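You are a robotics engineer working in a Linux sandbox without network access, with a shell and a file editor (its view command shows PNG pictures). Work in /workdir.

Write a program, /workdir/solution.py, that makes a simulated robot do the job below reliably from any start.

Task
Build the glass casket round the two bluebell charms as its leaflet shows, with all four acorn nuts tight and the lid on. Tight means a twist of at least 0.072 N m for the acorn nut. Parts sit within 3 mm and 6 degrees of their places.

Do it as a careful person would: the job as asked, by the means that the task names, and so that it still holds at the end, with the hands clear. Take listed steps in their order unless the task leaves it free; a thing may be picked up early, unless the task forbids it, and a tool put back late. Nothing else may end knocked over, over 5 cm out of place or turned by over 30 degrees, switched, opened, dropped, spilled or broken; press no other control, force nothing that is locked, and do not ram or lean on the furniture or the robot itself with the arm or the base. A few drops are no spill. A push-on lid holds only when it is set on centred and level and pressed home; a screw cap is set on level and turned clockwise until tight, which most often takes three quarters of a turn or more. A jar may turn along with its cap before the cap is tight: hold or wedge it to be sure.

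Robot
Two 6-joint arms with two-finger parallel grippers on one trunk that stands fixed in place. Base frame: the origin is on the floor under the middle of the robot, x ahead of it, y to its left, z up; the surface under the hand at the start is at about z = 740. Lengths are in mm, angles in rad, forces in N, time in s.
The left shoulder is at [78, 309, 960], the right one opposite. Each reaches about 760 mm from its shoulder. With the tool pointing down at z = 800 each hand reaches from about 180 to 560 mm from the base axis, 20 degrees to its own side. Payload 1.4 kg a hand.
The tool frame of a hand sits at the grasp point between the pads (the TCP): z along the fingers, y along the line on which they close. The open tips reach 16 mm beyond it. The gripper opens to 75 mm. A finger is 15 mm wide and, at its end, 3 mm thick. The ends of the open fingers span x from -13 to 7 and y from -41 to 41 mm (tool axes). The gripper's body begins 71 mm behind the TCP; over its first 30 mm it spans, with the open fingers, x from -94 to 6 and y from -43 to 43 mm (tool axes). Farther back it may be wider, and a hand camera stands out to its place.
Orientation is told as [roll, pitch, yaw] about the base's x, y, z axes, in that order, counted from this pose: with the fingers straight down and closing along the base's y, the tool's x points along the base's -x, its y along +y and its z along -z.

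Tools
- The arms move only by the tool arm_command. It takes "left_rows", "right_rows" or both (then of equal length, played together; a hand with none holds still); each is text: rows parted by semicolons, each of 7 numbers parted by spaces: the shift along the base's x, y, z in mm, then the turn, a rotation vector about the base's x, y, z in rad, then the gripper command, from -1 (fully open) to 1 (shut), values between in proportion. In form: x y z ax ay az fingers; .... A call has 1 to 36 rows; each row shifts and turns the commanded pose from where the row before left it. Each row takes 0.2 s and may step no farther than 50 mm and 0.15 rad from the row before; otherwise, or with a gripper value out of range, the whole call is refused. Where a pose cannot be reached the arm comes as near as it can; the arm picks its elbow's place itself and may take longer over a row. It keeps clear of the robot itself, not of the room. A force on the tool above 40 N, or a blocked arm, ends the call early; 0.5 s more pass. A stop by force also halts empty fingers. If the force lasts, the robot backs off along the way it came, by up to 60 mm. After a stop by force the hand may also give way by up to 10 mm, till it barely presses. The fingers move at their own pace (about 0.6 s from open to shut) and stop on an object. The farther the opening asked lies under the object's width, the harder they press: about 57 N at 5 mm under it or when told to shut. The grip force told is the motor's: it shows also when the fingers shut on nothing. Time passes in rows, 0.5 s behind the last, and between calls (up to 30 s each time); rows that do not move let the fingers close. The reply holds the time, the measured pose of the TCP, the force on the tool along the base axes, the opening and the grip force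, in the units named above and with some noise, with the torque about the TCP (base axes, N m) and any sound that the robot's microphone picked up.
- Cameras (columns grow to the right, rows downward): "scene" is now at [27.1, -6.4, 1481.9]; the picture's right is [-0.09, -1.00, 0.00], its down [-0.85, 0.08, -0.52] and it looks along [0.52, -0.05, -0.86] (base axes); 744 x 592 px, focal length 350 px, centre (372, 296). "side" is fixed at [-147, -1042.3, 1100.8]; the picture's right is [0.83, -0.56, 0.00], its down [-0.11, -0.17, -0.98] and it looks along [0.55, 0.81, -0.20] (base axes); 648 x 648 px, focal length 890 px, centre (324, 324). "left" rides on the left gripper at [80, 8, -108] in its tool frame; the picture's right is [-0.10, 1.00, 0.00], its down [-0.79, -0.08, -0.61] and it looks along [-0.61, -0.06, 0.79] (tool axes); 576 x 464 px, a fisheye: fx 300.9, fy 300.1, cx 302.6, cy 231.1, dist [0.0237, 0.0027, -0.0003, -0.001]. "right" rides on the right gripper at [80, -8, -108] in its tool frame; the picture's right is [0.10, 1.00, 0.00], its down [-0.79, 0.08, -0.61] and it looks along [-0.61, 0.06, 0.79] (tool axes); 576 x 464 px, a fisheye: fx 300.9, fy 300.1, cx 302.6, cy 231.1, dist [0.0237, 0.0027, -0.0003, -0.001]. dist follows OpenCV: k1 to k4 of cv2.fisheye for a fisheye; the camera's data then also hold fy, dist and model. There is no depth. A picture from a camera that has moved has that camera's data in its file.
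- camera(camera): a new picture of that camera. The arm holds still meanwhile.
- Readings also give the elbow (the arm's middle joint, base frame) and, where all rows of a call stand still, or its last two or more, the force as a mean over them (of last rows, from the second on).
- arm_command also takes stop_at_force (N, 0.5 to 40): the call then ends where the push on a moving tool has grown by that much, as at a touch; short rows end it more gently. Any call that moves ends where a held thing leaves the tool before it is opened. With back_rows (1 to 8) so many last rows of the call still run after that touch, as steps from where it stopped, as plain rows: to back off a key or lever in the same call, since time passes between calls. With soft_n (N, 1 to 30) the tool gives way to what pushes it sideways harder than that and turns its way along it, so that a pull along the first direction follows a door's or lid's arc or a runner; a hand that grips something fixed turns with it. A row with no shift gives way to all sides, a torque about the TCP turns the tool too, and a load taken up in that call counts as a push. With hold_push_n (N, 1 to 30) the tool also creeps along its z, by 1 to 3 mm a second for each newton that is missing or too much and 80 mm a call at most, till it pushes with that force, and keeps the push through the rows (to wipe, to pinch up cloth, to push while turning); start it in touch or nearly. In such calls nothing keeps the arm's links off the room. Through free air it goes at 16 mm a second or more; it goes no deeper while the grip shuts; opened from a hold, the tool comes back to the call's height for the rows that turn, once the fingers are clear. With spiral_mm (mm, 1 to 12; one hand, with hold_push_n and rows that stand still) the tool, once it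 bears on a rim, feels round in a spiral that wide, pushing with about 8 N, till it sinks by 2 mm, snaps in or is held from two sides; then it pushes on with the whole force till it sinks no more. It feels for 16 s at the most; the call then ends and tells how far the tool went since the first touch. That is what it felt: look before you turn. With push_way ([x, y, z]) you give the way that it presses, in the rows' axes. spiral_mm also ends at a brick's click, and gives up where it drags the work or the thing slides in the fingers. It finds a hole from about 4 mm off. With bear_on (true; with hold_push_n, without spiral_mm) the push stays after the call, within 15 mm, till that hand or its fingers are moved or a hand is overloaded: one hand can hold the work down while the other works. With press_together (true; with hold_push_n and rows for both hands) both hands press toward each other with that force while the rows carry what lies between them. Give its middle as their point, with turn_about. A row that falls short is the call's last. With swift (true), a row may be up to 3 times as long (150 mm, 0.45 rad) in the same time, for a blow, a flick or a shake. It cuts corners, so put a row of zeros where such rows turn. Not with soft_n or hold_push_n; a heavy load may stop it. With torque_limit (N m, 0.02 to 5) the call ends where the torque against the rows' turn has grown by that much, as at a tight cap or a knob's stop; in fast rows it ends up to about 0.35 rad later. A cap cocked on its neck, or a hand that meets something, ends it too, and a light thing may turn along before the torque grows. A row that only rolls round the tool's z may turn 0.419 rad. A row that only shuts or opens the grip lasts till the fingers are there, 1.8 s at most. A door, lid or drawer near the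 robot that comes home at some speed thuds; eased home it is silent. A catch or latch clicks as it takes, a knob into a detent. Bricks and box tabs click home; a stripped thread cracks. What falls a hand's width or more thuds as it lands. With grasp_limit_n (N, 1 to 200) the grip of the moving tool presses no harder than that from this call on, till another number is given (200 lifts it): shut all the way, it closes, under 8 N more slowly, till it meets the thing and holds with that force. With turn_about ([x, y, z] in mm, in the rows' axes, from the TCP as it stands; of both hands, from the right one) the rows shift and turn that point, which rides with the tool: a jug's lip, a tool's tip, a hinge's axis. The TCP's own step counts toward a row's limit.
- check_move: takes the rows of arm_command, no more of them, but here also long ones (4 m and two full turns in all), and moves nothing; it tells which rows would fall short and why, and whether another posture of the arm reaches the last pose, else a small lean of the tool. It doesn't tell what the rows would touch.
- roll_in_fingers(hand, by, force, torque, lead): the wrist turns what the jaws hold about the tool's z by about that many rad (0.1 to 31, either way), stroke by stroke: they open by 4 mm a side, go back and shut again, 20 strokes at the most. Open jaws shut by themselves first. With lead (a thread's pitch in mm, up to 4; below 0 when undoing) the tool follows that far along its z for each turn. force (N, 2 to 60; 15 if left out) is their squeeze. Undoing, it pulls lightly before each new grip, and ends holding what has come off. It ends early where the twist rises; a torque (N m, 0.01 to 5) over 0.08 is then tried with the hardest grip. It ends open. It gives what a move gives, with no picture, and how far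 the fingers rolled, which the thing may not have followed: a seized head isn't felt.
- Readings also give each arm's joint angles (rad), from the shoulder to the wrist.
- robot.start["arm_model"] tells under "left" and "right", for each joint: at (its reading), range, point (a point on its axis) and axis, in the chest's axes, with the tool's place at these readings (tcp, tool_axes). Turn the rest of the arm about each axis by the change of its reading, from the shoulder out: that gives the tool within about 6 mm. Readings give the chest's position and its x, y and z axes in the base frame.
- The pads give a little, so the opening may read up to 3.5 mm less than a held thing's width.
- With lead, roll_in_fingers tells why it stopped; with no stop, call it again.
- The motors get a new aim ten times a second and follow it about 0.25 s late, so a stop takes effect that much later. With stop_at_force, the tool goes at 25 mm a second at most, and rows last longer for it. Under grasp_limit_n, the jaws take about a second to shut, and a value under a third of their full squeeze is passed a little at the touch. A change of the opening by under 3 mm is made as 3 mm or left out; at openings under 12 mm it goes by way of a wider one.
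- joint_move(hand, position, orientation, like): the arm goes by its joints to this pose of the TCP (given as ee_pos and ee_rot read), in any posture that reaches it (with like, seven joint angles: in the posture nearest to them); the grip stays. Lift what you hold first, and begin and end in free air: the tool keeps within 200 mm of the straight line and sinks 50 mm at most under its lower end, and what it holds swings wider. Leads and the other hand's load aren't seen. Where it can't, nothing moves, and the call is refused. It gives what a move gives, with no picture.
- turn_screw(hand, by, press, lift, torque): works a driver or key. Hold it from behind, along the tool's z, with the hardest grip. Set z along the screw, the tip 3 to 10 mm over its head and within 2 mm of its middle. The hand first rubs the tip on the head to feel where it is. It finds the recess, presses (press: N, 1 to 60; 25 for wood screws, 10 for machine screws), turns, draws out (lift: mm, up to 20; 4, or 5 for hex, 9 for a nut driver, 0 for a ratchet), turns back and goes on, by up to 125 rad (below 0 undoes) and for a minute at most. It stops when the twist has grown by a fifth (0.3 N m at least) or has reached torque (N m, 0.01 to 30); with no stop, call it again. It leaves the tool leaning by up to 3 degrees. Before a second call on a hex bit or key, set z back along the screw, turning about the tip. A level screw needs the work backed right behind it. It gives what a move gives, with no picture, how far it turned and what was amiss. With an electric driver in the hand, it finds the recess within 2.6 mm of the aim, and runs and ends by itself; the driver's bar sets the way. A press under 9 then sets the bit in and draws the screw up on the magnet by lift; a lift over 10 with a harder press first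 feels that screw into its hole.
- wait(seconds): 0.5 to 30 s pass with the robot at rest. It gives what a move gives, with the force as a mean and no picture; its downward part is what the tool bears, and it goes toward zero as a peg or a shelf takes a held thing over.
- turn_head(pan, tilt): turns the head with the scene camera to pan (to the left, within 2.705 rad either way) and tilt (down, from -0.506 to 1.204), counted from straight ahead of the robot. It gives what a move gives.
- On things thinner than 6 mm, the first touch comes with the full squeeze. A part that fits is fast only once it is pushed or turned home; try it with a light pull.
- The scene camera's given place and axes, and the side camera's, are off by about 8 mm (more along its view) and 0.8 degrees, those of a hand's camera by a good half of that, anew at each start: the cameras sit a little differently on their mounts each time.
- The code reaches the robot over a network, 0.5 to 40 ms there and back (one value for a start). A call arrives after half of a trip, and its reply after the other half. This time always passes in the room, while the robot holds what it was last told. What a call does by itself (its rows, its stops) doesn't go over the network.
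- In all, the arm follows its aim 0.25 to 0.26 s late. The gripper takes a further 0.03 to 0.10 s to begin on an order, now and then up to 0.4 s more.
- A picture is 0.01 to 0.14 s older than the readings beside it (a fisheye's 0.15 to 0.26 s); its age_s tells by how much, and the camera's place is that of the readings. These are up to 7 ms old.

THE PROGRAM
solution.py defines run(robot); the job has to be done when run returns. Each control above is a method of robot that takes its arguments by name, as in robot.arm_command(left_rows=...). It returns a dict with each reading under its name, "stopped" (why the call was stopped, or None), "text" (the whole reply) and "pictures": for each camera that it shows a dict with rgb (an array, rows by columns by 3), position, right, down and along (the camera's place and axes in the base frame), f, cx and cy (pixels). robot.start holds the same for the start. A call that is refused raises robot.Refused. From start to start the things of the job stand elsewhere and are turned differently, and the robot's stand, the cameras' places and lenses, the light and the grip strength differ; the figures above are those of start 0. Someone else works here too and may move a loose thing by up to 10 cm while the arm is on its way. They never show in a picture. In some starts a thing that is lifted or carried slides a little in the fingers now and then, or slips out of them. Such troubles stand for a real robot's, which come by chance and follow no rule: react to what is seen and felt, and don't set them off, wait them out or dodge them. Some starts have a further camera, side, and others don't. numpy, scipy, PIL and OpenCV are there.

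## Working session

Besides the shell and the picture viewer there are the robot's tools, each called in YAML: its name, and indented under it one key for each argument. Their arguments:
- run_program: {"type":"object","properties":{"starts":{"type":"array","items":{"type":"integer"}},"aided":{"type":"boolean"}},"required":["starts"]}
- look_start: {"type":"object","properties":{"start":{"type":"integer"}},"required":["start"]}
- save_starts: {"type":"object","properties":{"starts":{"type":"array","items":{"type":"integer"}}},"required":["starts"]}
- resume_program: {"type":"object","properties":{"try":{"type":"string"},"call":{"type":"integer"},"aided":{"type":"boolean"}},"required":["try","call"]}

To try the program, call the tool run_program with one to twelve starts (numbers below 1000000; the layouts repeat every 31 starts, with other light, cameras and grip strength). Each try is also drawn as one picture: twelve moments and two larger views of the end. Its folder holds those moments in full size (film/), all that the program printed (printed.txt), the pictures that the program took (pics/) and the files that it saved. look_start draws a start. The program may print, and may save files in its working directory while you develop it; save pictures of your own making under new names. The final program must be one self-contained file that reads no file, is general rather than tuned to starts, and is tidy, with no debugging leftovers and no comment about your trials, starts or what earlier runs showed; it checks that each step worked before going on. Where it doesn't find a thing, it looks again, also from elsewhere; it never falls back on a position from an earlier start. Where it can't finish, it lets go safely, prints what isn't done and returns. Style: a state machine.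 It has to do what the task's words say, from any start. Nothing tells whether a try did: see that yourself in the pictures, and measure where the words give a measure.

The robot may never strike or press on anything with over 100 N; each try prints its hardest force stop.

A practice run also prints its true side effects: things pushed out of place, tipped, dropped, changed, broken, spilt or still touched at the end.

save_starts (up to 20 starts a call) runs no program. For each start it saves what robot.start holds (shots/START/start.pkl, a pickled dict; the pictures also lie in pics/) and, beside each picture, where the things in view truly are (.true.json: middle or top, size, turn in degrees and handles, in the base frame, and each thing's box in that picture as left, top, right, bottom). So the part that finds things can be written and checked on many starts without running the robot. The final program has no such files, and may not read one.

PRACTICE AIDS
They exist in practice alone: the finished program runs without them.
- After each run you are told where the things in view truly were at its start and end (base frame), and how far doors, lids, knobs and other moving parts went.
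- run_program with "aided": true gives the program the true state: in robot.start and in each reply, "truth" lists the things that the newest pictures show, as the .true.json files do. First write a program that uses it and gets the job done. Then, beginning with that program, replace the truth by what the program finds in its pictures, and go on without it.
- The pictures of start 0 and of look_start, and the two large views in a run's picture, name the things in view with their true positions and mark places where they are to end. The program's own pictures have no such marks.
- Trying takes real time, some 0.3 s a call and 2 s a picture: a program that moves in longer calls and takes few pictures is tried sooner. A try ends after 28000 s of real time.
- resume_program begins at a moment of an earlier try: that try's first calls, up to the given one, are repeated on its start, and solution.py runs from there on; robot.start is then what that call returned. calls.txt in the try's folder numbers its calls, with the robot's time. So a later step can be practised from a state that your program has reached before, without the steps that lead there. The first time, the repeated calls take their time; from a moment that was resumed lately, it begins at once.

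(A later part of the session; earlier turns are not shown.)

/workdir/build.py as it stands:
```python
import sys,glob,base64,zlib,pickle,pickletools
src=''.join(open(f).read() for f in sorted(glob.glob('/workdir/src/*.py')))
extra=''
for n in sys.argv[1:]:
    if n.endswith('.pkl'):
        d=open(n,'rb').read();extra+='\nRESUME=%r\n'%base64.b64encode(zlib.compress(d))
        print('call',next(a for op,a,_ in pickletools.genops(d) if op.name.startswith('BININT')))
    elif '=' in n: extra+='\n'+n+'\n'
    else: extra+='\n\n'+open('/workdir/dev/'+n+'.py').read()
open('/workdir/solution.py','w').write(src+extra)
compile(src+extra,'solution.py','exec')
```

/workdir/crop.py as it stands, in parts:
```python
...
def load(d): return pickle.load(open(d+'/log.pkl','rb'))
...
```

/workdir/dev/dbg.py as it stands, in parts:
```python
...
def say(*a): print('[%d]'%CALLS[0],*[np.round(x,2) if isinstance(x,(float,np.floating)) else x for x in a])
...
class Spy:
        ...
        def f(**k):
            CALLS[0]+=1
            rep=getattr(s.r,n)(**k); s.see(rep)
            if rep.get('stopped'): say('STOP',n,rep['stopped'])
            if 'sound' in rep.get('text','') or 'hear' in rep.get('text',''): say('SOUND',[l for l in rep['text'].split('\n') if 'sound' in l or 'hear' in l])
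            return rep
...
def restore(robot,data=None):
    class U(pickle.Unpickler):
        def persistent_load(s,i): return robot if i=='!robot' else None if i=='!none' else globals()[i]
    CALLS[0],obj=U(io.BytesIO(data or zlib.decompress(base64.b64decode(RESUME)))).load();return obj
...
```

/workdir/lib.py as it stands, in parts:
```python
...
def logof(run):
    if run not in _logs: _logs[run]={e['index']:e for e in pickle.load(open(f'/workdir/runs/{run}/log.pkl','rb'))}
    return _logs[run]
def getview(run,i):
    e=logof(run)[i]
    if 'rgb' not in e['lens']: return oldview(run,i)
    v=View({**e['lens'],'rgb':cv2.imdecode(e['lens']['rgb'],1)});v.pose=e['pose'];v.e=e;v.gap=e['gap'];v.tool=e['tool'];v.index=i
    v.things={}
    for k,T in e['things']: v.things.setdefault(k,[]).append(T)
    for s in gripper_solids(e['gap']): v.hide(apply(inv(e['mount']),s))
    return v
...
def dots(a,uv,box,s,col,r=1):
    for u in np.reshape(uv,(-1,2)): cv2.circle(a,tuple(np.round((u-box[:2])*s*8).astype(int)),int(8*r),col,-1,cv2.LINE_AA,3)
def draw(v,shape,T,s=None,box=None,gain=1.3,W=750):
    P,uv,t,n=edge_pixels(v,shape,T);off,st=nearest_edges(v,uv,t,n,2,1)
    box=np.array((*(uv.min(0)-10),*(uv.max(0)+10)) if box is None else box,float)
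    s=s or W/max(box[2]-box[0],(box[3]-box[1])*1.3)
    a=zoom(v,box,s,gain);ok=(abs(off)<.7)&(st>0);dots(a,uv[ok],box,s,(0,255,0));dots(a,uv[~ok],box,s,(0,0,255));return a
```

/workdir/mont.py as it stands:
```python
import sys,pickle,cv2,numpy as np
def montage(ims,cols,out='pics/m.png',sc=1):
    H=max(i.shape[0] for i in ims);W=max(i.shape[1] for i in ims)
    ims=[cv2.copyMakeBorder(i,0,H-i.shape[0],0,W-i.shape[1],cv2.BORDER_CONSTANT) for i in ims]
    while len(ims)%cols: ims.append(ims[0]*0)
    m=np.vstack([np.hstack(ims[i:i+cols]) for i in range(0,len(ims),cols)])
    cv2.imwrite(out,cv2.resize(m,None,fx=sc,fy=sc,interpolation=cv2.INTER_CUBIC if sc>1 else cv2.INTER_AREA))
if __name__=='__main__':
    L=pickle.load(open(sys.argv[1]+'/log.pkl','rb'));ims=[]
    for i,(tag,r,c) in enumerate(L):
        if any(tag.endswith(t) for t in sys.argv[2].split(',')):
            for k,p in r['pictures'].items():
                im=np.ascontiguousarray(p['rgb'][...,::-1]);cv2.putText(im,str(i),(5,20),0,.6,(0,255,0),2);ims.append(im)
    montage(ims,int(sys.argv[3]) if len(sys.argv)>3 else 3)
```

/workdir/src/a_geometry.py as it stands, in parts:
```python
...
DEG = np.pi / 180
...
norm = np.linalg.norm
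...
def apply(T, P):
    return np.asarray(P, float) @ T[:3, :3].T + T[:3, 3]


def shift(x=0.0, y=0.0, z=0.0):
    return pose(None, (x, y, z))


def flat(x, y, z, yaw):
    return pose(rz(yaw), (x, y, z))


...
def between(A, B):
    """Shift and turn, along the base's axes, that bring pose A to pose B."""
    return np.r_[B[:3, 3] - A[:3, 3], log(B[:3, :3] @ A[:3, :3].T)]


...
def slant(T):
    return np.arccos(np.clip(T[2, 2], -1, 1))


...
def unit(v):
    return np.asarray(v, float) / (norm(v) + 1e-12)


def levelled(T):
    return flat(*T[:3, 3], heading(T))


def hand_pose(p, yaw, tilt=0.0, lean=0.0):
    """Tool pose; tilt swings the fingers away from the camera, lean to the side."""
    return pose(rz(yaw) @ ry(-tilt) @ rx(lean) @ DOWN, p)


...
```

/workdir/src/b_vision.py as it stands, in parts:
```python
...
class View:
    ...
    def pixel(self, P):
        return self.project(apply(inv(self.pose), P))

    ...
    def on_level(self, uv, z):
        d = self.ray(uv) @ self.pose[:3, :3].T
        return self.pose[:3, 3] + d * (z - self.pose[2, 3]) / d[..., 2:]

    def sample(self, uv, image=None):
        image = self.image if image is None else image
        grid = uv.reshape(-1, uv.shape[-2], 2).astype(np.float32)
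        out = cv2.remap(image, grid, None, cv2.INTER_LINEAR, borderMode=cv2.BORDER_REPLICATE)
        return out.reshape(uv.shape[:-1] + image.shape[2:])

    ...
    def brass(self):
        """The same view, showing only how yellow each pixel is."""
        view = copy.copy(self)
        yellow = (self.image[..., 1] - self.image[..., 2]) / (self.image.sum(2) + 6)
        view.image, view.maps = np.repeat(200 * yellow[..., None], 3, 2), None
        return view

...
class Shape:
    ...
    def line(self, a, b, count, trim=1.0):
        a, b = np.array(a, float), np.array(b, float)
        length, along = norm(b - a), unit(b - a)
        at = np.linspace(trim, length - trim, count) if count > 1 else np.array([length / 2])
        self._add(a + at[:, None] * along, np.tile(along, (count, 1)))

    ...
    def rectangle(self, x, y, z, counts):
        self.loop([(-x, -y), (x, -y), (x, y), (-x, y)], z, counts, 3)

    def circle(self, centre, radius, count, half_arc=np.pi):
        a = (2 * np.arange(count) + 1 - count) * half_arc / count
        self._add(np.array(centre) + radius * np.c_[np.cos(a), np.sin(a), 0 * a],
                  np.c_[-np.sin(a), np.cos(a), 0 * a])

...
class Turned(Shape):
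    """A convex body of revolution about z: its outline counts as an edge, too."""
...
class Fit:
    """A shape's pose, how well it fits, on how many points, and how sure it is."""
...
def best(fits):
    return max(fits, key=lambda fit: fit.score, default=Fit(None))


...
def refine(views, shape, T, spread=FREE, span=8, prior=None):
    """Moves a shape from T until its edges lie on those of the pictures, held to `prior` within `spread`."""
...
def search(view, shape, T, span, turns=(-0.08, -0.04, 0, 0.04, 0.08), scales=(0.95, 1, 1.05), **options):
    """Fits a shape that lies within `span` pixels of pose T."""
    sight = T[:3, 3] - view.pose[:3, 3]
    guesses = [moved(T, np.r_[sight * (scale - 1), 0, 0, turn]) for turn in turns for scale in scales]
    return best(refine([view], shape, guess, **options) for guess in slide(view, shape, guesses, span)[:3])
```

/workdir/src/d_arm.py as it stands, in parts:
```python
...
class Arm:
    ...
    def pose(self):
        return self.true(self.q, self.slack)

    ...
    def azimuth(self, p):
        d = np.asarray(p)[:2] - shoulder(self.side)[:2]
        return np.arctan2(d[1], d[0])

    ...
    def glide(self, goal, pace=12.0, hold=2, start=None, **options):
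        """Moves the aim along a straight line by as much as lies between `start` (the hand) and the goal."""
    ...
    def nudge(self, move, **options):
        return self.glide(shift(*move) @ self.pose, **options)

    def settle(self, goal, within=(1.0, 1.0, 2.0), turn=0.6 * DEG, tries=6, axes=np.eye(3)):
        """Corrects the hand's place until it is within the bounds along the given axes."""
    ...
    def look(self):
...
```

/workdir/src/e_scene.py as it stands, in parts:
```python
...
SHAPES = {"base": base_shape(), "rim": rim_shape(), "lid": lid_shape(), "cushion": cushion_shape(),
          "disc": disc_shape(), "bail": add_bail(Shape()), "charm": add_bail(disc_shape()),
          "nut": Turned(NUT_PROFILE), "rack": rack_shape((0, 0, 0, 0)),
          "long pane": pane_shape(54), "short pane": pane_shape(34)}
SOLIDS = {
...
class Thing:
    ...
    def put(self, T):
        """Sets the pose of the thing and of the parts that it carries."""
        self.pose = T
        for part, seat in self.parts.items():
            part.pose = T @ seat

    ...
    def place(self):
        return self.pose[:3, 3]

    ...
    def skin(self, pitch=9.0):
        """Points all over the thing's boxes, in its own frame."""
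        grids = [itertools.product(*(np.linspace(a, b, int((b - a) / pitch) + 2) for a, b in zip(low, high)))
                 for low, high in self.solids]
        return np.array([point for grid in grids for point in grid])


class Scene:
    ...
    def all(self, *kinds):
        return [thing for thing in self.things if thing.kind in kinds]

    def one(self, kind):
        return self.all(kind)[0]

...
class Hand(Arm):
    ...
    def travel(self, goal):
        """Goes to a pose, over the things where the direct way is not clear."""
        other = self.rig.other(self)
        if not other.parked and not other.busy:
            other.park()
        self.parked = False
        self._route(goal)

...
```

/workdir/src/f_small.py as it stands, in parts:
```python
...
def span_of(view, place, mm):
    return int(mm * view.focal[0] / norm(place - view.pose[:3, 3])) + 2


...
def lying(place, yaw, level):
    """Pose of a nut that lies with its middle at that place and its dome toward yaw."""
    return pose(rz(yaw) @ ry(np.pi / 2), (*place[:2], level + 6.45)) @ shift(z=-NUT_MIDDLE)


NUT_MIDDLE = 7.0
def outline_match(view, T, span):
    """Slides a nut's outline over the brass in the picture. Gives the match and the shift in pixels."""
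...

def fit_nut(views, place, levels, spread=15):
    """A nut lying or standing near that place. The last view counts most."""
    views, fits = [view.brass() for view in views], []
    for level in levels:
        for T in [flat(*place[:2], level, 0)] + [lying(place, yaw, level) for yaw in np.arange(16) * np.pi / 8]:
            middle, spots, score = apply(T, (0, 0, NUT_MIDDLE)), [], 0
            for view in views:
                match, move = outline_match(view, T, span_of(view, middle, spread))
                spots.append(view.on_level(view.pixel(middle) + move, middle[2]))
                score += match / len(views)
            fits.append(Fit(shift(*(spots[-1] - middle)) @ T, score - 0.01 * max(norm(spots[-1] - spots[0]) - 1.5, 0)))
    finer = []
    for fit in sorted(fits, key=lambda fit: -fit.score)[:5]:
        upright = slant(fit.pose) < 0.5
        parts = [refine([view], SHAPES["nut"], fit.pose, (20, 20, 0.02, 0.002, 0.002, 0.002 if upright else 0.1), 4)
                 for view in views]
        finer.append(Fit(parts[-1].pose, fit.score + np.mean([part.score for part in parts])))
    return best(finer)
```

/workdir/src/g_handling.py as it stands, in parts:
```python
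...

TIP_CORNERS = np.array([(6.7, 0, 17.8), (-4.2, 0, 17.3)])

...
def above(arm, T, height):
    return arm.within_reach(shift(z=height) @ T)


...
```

View /workdir/pics/m2.png

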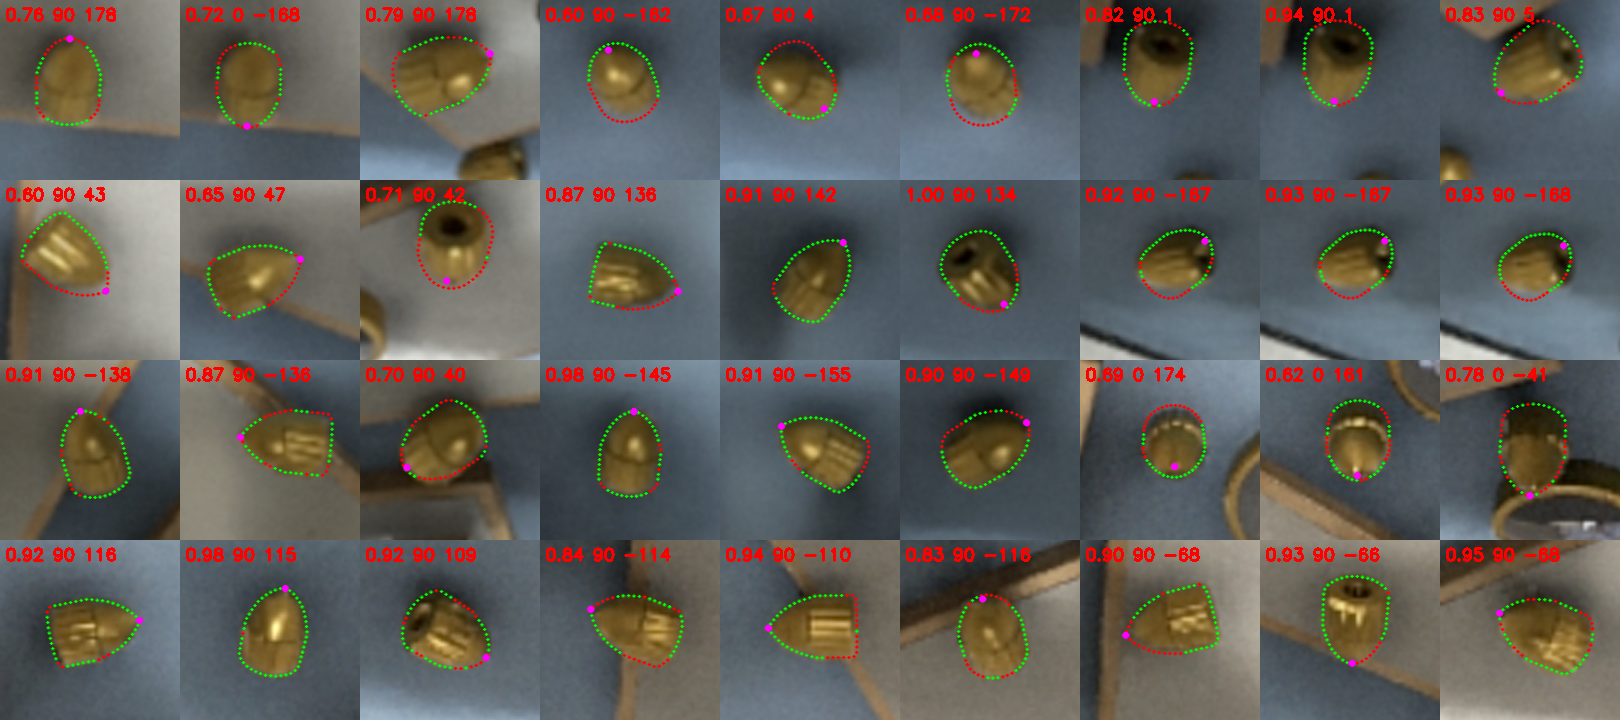

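```bash
cd /workdir; cat > dev/x7.py <<'E'
def touch(rig,a,thing,local,tilt,label):
    p=apply(thing.pose,local);yaw=a.azimuth(p)
    def at(p,h):
        T=hand_pose((0,0,0),yaw,tilt);T[:3,3]=p+(0,0,h)-T[:3,:3]@(6,0,16.5);return T
    a.grip=1.
    a.travel(above(a,at(p,0),60));v=a.look();f=search(v,thing.shape,thing.pose,15);p=apply(levelled(f.pose),local)
    def tip(): return apply(a.pose,[(6.7,0,16.5),(-4.2,0,16)])[:,2].min()-p[2]
    a.glide(at(p,7));a.settle(at(p,6),(1,1,3))
    out=[]
    for i in range(8):
        a.nudge((0,0,-2.5),hold=1);out.append(tip())
    say(a.name,label,'fit z %.1f'%f.pose[2,3],'touch',np.round(out,1))
    a.nudge((0,0,50))
@guarded
def run(robot):
    rig=restore(robot);sc=rig.scene;B,R,L,C,K=[sc.one(k) for k in('base','rim','lid','cushion','rack')]
    K.parts={p:shift(0,(k-1.5)*48,8) for k,p in enumerate(sc.all('long pane','short pane'))};K.put(K.pose)
    a=rig.right
    touch(rig,a,L,(-30,31,10),.2,'lid frame');touch(rig,a,L,(0,55,0),.2,'table by lid')
    touch(rig,a,R,(0,-37,4),.4,'rim top');touch(rig,a,R,(0,-70,-17),.4,'table by rim')
    a=rig.left
    touch(rig,a,B,(0,10,11.6),.3,'floor');touch(rig,a,B,(0,62,0),.3,'table by base')
    touch(rig,a,C,(0,0,12),.2,'cushion');touch(rig,a,K,(-45,-88,8),.0,'rack board')
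E
python3 build.py dbg x7 runs/012_start3/ck_cal.pkl
```

```text
call 43
```

resume_program:
  try: "012_start3"
  call: 43

```text
start 3: the program ran to its end; ended at 232 s after 115 calls; force stops 0; side effects: none; picture: runs/017_start3/film.png
truly, at the start (base frame, mm): casket base middle [569.0, 60.0, 773.0], turned 93.0 degrees; velvet cushion middle [460.0, 72.0, 746.0], turned 80.0 degrees; bluebell charm middle [715.0, -251.0, 746.0], turned 82.0 degrees; bluebell charm middle [660.0, -382.0, 746.0], turned 86.0 degrees; long pane middle [509.0, 225.0, 771.0], turned -100.0 degrees; short pane middle [462.0, 233.0, 771.0], turned -100.0 degrees; long pane middle [414.0, 241.0, 771.0], turned -100.0 degrees; short pane middle [367.0, 249.0, 771.0], turned -100.0 degrees; casket rim middle [586.0, -115.0, 759.0], turned -81.0 degrees; casket lid middle [398.0, -65.0, 753.0], turned 165.0 degrees; acorn nut middle [422.0, -248.0, 754.0], turned 59.0 degrees; acorn nut middle [353.0, -335.0, 747.0], turned 147.0 degrees; acorn nut middle [492.0, -306.0, 746.0], turned -142.0 degrees; acorn nut middle [530.0, -209.0, 749.0], turned 82.0 degrees; acorn board middle [514.0, -260.0, 744.0], turned -92.0 degrees; fluted bead middle [460.0, -395.0, 752.0], turned 0.0 degrees
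truly, at the end (base frame, mm): casket base middle [569.0, 60.0, 773.0], turned 93.0 degrees; velvet cushion middle [460.0, 72.0, 746.0], turned 80.0 degrees; bluebell charm middle [715.0, -251.0, 746.0], turned 82.0 degrees; bluebell charm middle [660.0, -382.0, 746.0], turned 86.0 degrees; long pane middle [509.0, 225.0, 771.0], turned -100.0 degrees; short pane middle [462.0, 233.0, 771.0], turned -100.0 degrees; long pane middle [414.0, 241.0, 771.0], turned -100.0 degrees; short pane middle [367.0, 249.0, 771.0], turned -100.0 degrees; casket rim middle [586.0, -115.0, 759.0], turned -81.0 degrees; casket lid middle [398.0, -65.0, 753.0], turned 165.0 degrees; acorn nut middle [422.0, -248.0, 754.0], turned 59.0 degrees; acorn nut middle [353.0, -335.0, 747.0], turned 147.0 degrees; acorn nut middle [492.0, -306.0, 746.0], turned -142.0 degrees; acorn nut middle [530.0, -209.0, 749.0], turned 82.0 degrees; pane board middle [438.0, 237.0, 750.0], turned -100.0 degrees; faceted bead middle [460.0, -445.0, 758.0], turned 0.0 degrees
[55] right lid frame fit z 739.3 touch [ 4.3  2.2 -0.2 -0.4 -0.7 -0.7 -0.5 -0.6]
[68] right table by lid fit z 739.4 touch [2.1 0.8 0.6 0.6 0.5 0.4 0.3 0.2]
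[81] right rim top fit z 756.5 touch [ 3.1  1.2  0.3  0.2  0.1 -0.  -0.2 -0.1]
[94] right table by rim fit z 757.2 touch [ 4.2  1.4 -0.3 -0.4 -0.5 -0.6 -0.8 -0.8]
[110] left floor fit z 741.1 touch [ 0.7  0.8 -0.4 -0.5 -0.7 -0.9 -1.  -1.2]
[128] left table by base fit z 740.4 touch [5.1 5.  4.6 3.8 0.9 0.4 0.2 0. ]
[143] left cushion fit z 740.9 touch [ 3.9  0.5  0.1 -0.4 -0.6 -0.8 -0.9 -1. ]
[157] left rack board fit z 740.2 touch [ 5.4  3.2  0.3 -0.1 -0.4 -0.7 -0.9 -0.9]
[158] real time 103.77
```

```bash
cd /workdir; sed -i 's/TIP_CORNERS = np.array(\[(6.7, 0, 17.8), (-4.2, 0, 17.3)\])/TIP_CORNERS = np.array([(6.7, 0, 16.8), (-4.2, 0, 16.2)])/' src/g_handling.py; cat > t.py <<'E'
from lib import *
import matplotlib;matplotlib.use('Agg');import matplotlib.pyplot as plt
fig,ax=plt.subplots(4,6,figsize=(18,11))
for r,(runs,arm) in enumerate(((('013_start3','014_start3','017_start3'),'left'),(('016_start31',),'right'),(('016_start38',),'right'),(('016_start13',),'right'))):
    M=[m for R in runs for m in pickle.load(open(f'runs/{R}/moves.pkl','rb')) if m['arm']==arm and m['known'] and m['n']]
    for j in range(6):
        d=np.array([m['q'][j]-m['q0'][j] for m in M])/DEG;lag=np.array([m['qa'][j]-m['q'][j] for m in M])/DEG
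        ax[r,j].scatter(np.sign(d)*np.log10(1+abs(d)*20),lag,c=[m['hold'] for m in M],s=12,cmap='coolwarm');ax[r,j].grid();ax[r,j].set_ylim(-1.3,1.3)
plt.tight_layout();plt.savefig('pics/m.png',dpi=80)
E
python3 t.py
```

```text
Traceback (most recent call last):
  File "/workdir/t.py", line 2, in <module>
    import matplotlib;matplotlib.use('Agg');import matplotlib.pyplot as plt
    ^^^^^^^^^^^^^^^^^
ModuleNotFoundError: No module named 'matplotlib'
```

View /workdir/pics/m.png

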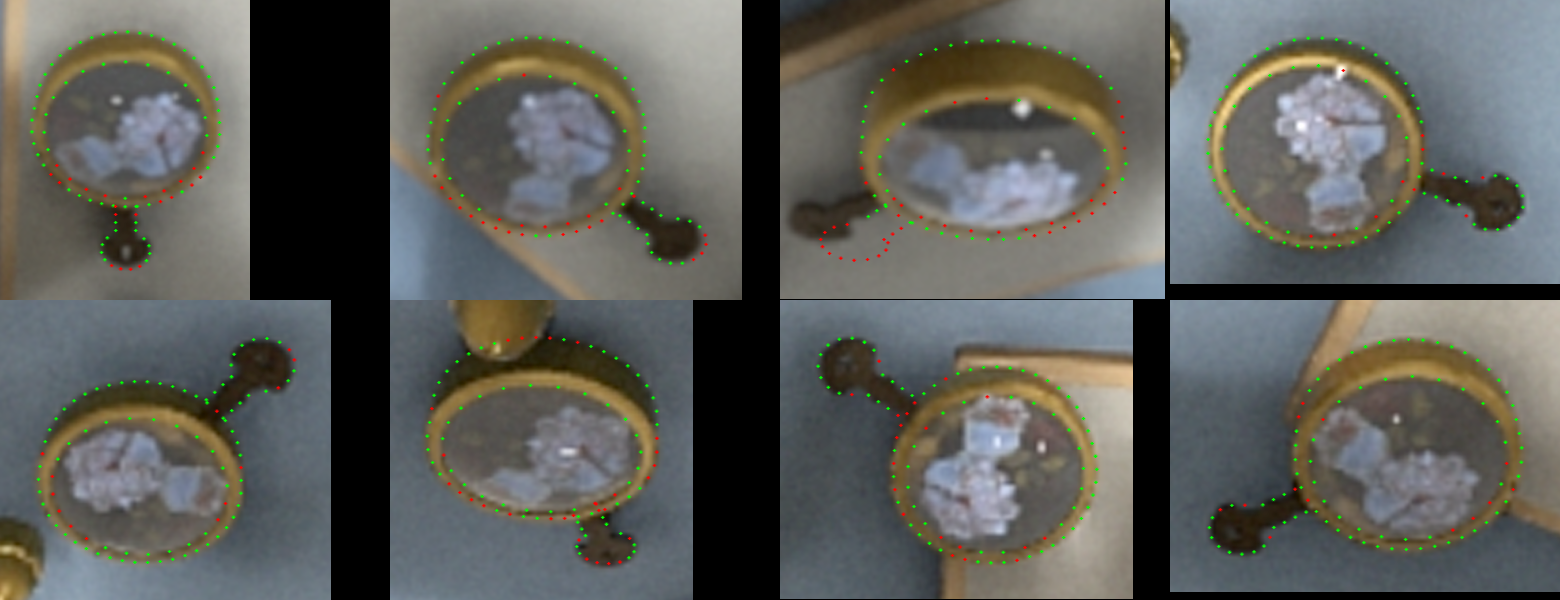

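```bash
cd /workdir; cat > t.py <<'E'
from lib import *
ims=[]
for r,(runs,arm) in enumerate(((('013_start3','014_start3','017_start3'),'left'),(('017_start3',),'right'),(('016_start31',),'right'),(('016_start13',),'right'))):
    M=[m for R in runs for m in pickle.load(open(f'runs/{R}/moves.pkl','rb')) if m['arm']==arm and m['known'] and m['n']]
    for j in range(6):
        a=np.full((220,220,3),255,np.uint8)
        for g in(-1,-.5,0,.5,1): cv2.line(a,(0,int(110-g*90)),(220,int(110-g*90)),(200,200,200) if g else (0,0,0))
        cv2.line(a,(110,0),(110,220),(0,0,0));cv2.rectangle(a,(0,0),(219,219),(0,0,0))
        for m in M:
            d=(m['q'][j]-m['q0'][j])/DEG;lag=(m['qa'][j]-m['q'][j])/DEG
            cv2.circle(a,(int(110+33*np.sign(d)*np.log10(1+abs(d)*20)),int(110-90*lag)),2,(255,0,0) if m['hold']<2 else (0,0,255),-1)
        ims.append(a)
montage(ims,6)
E
python3 t.py
```

```text
(no output)
```

View /workdir/pics/m.png

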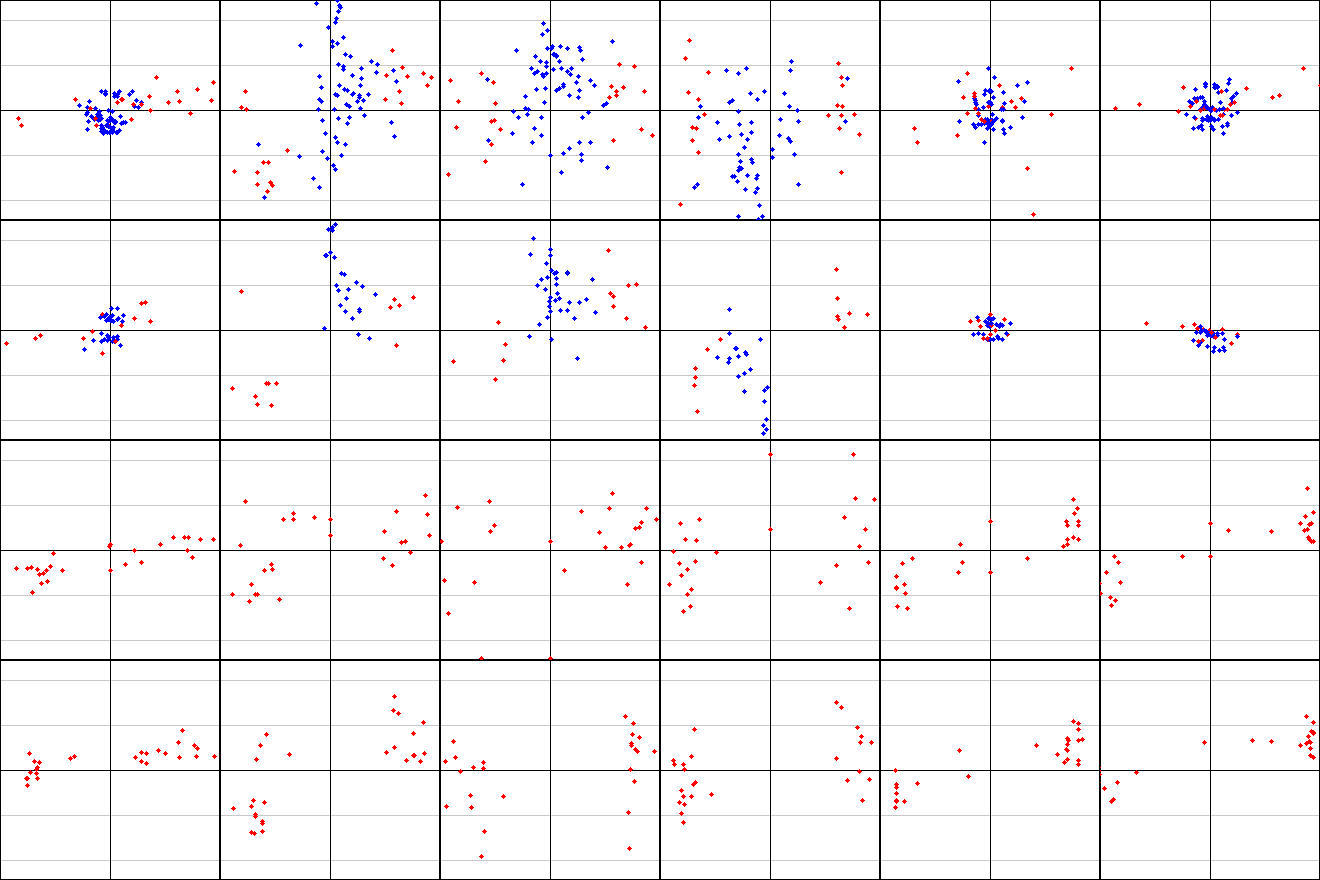

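```bash
cd /workdir; cat > t.py <<'E'
from lib import *
D=[]
for R,ns in(('016_start38',(2,5)),('016_start13',(3,5)),('016_start31',(4,5))):
    L=[i for i in logof(R) if i>23]
    v=getview(R,L[0]);order=[(k,T) for k,T in v.e['things'] if k in('charm','nut')]
    for n in ns:
        k,T=order[n];V=[getview(R,i) for i in L[3*n:3*n+3]]
        c=apply(T,(0,0,9));lv=[748 if c[2]>751 else 740]
        for j in range(3):
            f=fit_nut([V[j-1],V[j]],c,lv);D.append((V[j].brass(),V[j],f.pose,lv[0]))
def prof(p): r,h,L,a,b,c=p;return Turned(((0,r-.6),(.6,r),(h,r),(h+(L-h)*.25,a),(h+(L-h)*.5,b),(h+(L-h)*.75,c),(L,.3)))
for w,lv in((0,740),(0,748),(1,740),(1,748)):
  p=np.array([6.2,8.3,17.5,5.4,4.5,3])
  def cost(p):
    s=prof(p);return -np.mean([refine([d[w]],s,d[2],(20,20,.02,.002,.002,.1),3).score for d in D if d[3]==lv])
  for it in range(3):
    for j in range(6):
        c=[(cost(p+np.eye(6)[j]*d),d) for d in np.array([-.6,-.3,0,.3,.6])/(1+it)];p[j]+=min(c)[1]
  print(w,lv,p,min(c)[0])
E
python3 t.py
```

```text
0 740 [ 6.35  7.55 17.05  4.3   4.65  3.  ] -0.4946386279890827
0 748 [ 6.05  7.4  16.9   5.3   4.4   3.15] -0.433019235182973
1 740 [ 6.2  8.5 17.4  5.4  4.6  3. ] -0.40021763600215987
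1 748 [ 6.35  7.6  16.95  4.3   4.4   3.1 ] -0.40311676123403134
```

```bash
cd /workdir; python3 - <<'E'
s=open('src/c_shapes.py').read()
import re
s=re.sub(r"NUT_PROFILE = .*","NUT_PROFILE = ((0, 5.6), (0.6, 6.2), (7.8, 6.2), (10.2, 5.3), (12.5, 4.5), (14.8, 3.05), (17.1, 0.3))",s)
open('src/c_shapes.py','w').write(s)
s=open('src/f_small.py').read()
a=s.index('def fit_nut')
s=s[:a]+'''def hole_merit(view, T):
    """Where the flat end of a nut at pose T faces the camera: whether its dark hole is there."""
    facing = np.clip((unit(T[:3, 3] - view.pose[:3, 3]) @ T[:3, 2] - 0.1) / 0.3, 0, 1)
    spots = [(x, y, 0.8) for x in (-1, 0, 1) for y in (-1, 0, 1)] + list(SHAPES["nut"].skin[40:160:4] * (0.6, 0.6, 1))
    light = view.sample(view.pixel(apply(T, spots))[None])[0].sum(1)
    return facing * np.clip((0.55 - np.sort(light[:9])[2] / (np.percentile(light[9:], 75) + 1)) / 0.2, -1, 1)


def fit_nut(views, place, levels, spread=15):
    """A nut lying or standing near that place, in a few views. The last one gives the pose."""
    brass, fits = [view.brass() for view in views], []
    for level in levels:
        for T in [flat(*place[:2], level, 0)] + [lying(place, yaw, level) for yaw in np.arange(16) * np.pi / 8]:
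            middle, poses, score = apply(T, (0, 0, NUT_MIDDLE)), [], 0
            for view, yellow in zip(views, brass):
                match, move = outline_match(yellow, T, span_of(view, middle, spread))
                poses.append(shift(*(view.on_level(view.pixel(middle) + move, middle[2]) - middle)) @ T)
                score += (match + 0.1 * hole_merit(view, poses[-1])) / len(views)
            fits.append((score, poses))
    finer = []
    for score, poses in sorted(fits, key=lambda fit: -fit[0])[:6]:
        free = (20, 20, 0.02, 0.002, 0.002, 0.002 if slant(poses[0]) < 0.5 else 0.12)
        parts = [refine([view], SHAPES["nut"], T, free, 3) for view, T in zip(brass, poses)]
        score += np.mean([part.score + 0.1 * hole_merit(view, part.pose) for view, part in zip(views, parts)])
        apart = between(parts[0].pose @ shift(z=NUT_MIDDLE), parts[-1].pose @ shift(z=NUT_MIDDLE))
        finer.append(Fit(parts[-1].pose, score - 0.03 * max(norm(apart[:3]) - 2, 0) - 0.3 * max(abs(apart[5]) - 0.1, 0)))
    return best(finer)
'''
open('src/f_small.py','w').write(s)
E
cat > t.py <<'E'
from lib import *
ims=[]
for R in('016_start31','016_start38','016_start13'):
    L=[i for i in logof(R) if i>23]
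    v=getview(R,L[0]);order=[(k,T) for k,T in v.e['things'] if k in('charm','nut')]
    for n,(k,T) in enumerate(order):
        if k!='nut': continue
        V=[getview(R,i) for i in L[3*n:3*n+3]]
        c=apply(T,(0,0,9));lv=[748 if c[2]>751 else 740]
        for j in range(3):
            v=V[j];f=fit_nut([v],c,lv);u=v.pixel(c);box=np.r_[u-30,u+30];g=fit_nut([V[j-1],v],c,[740,748])
            a=draw(v.brass(),SHAPES['nut'],f.pose,3,box,1.2);dots(a,v.pixel(apply(f.pose,(0,0,17))),box,3,(255,0,255),3)
            for h,y in((f,20),(g,170)): cv2.putText(a,'%.2f %.0f %.0f'%(h.score,slant(h.pose)/DEG,np.arctan2(h.pose[1,2],h.pose[0,2])/DEG)+(' !' if abs(apply(h.pose,(0,0,7))[2]-lv[0]-7)>3 else ''),(5,y),0,.55,(0,255,255),2)
            ims.append(a)
montage(ims,9,'pics/m2.png')
E
python3 t.py
```

```text
(no output)
```

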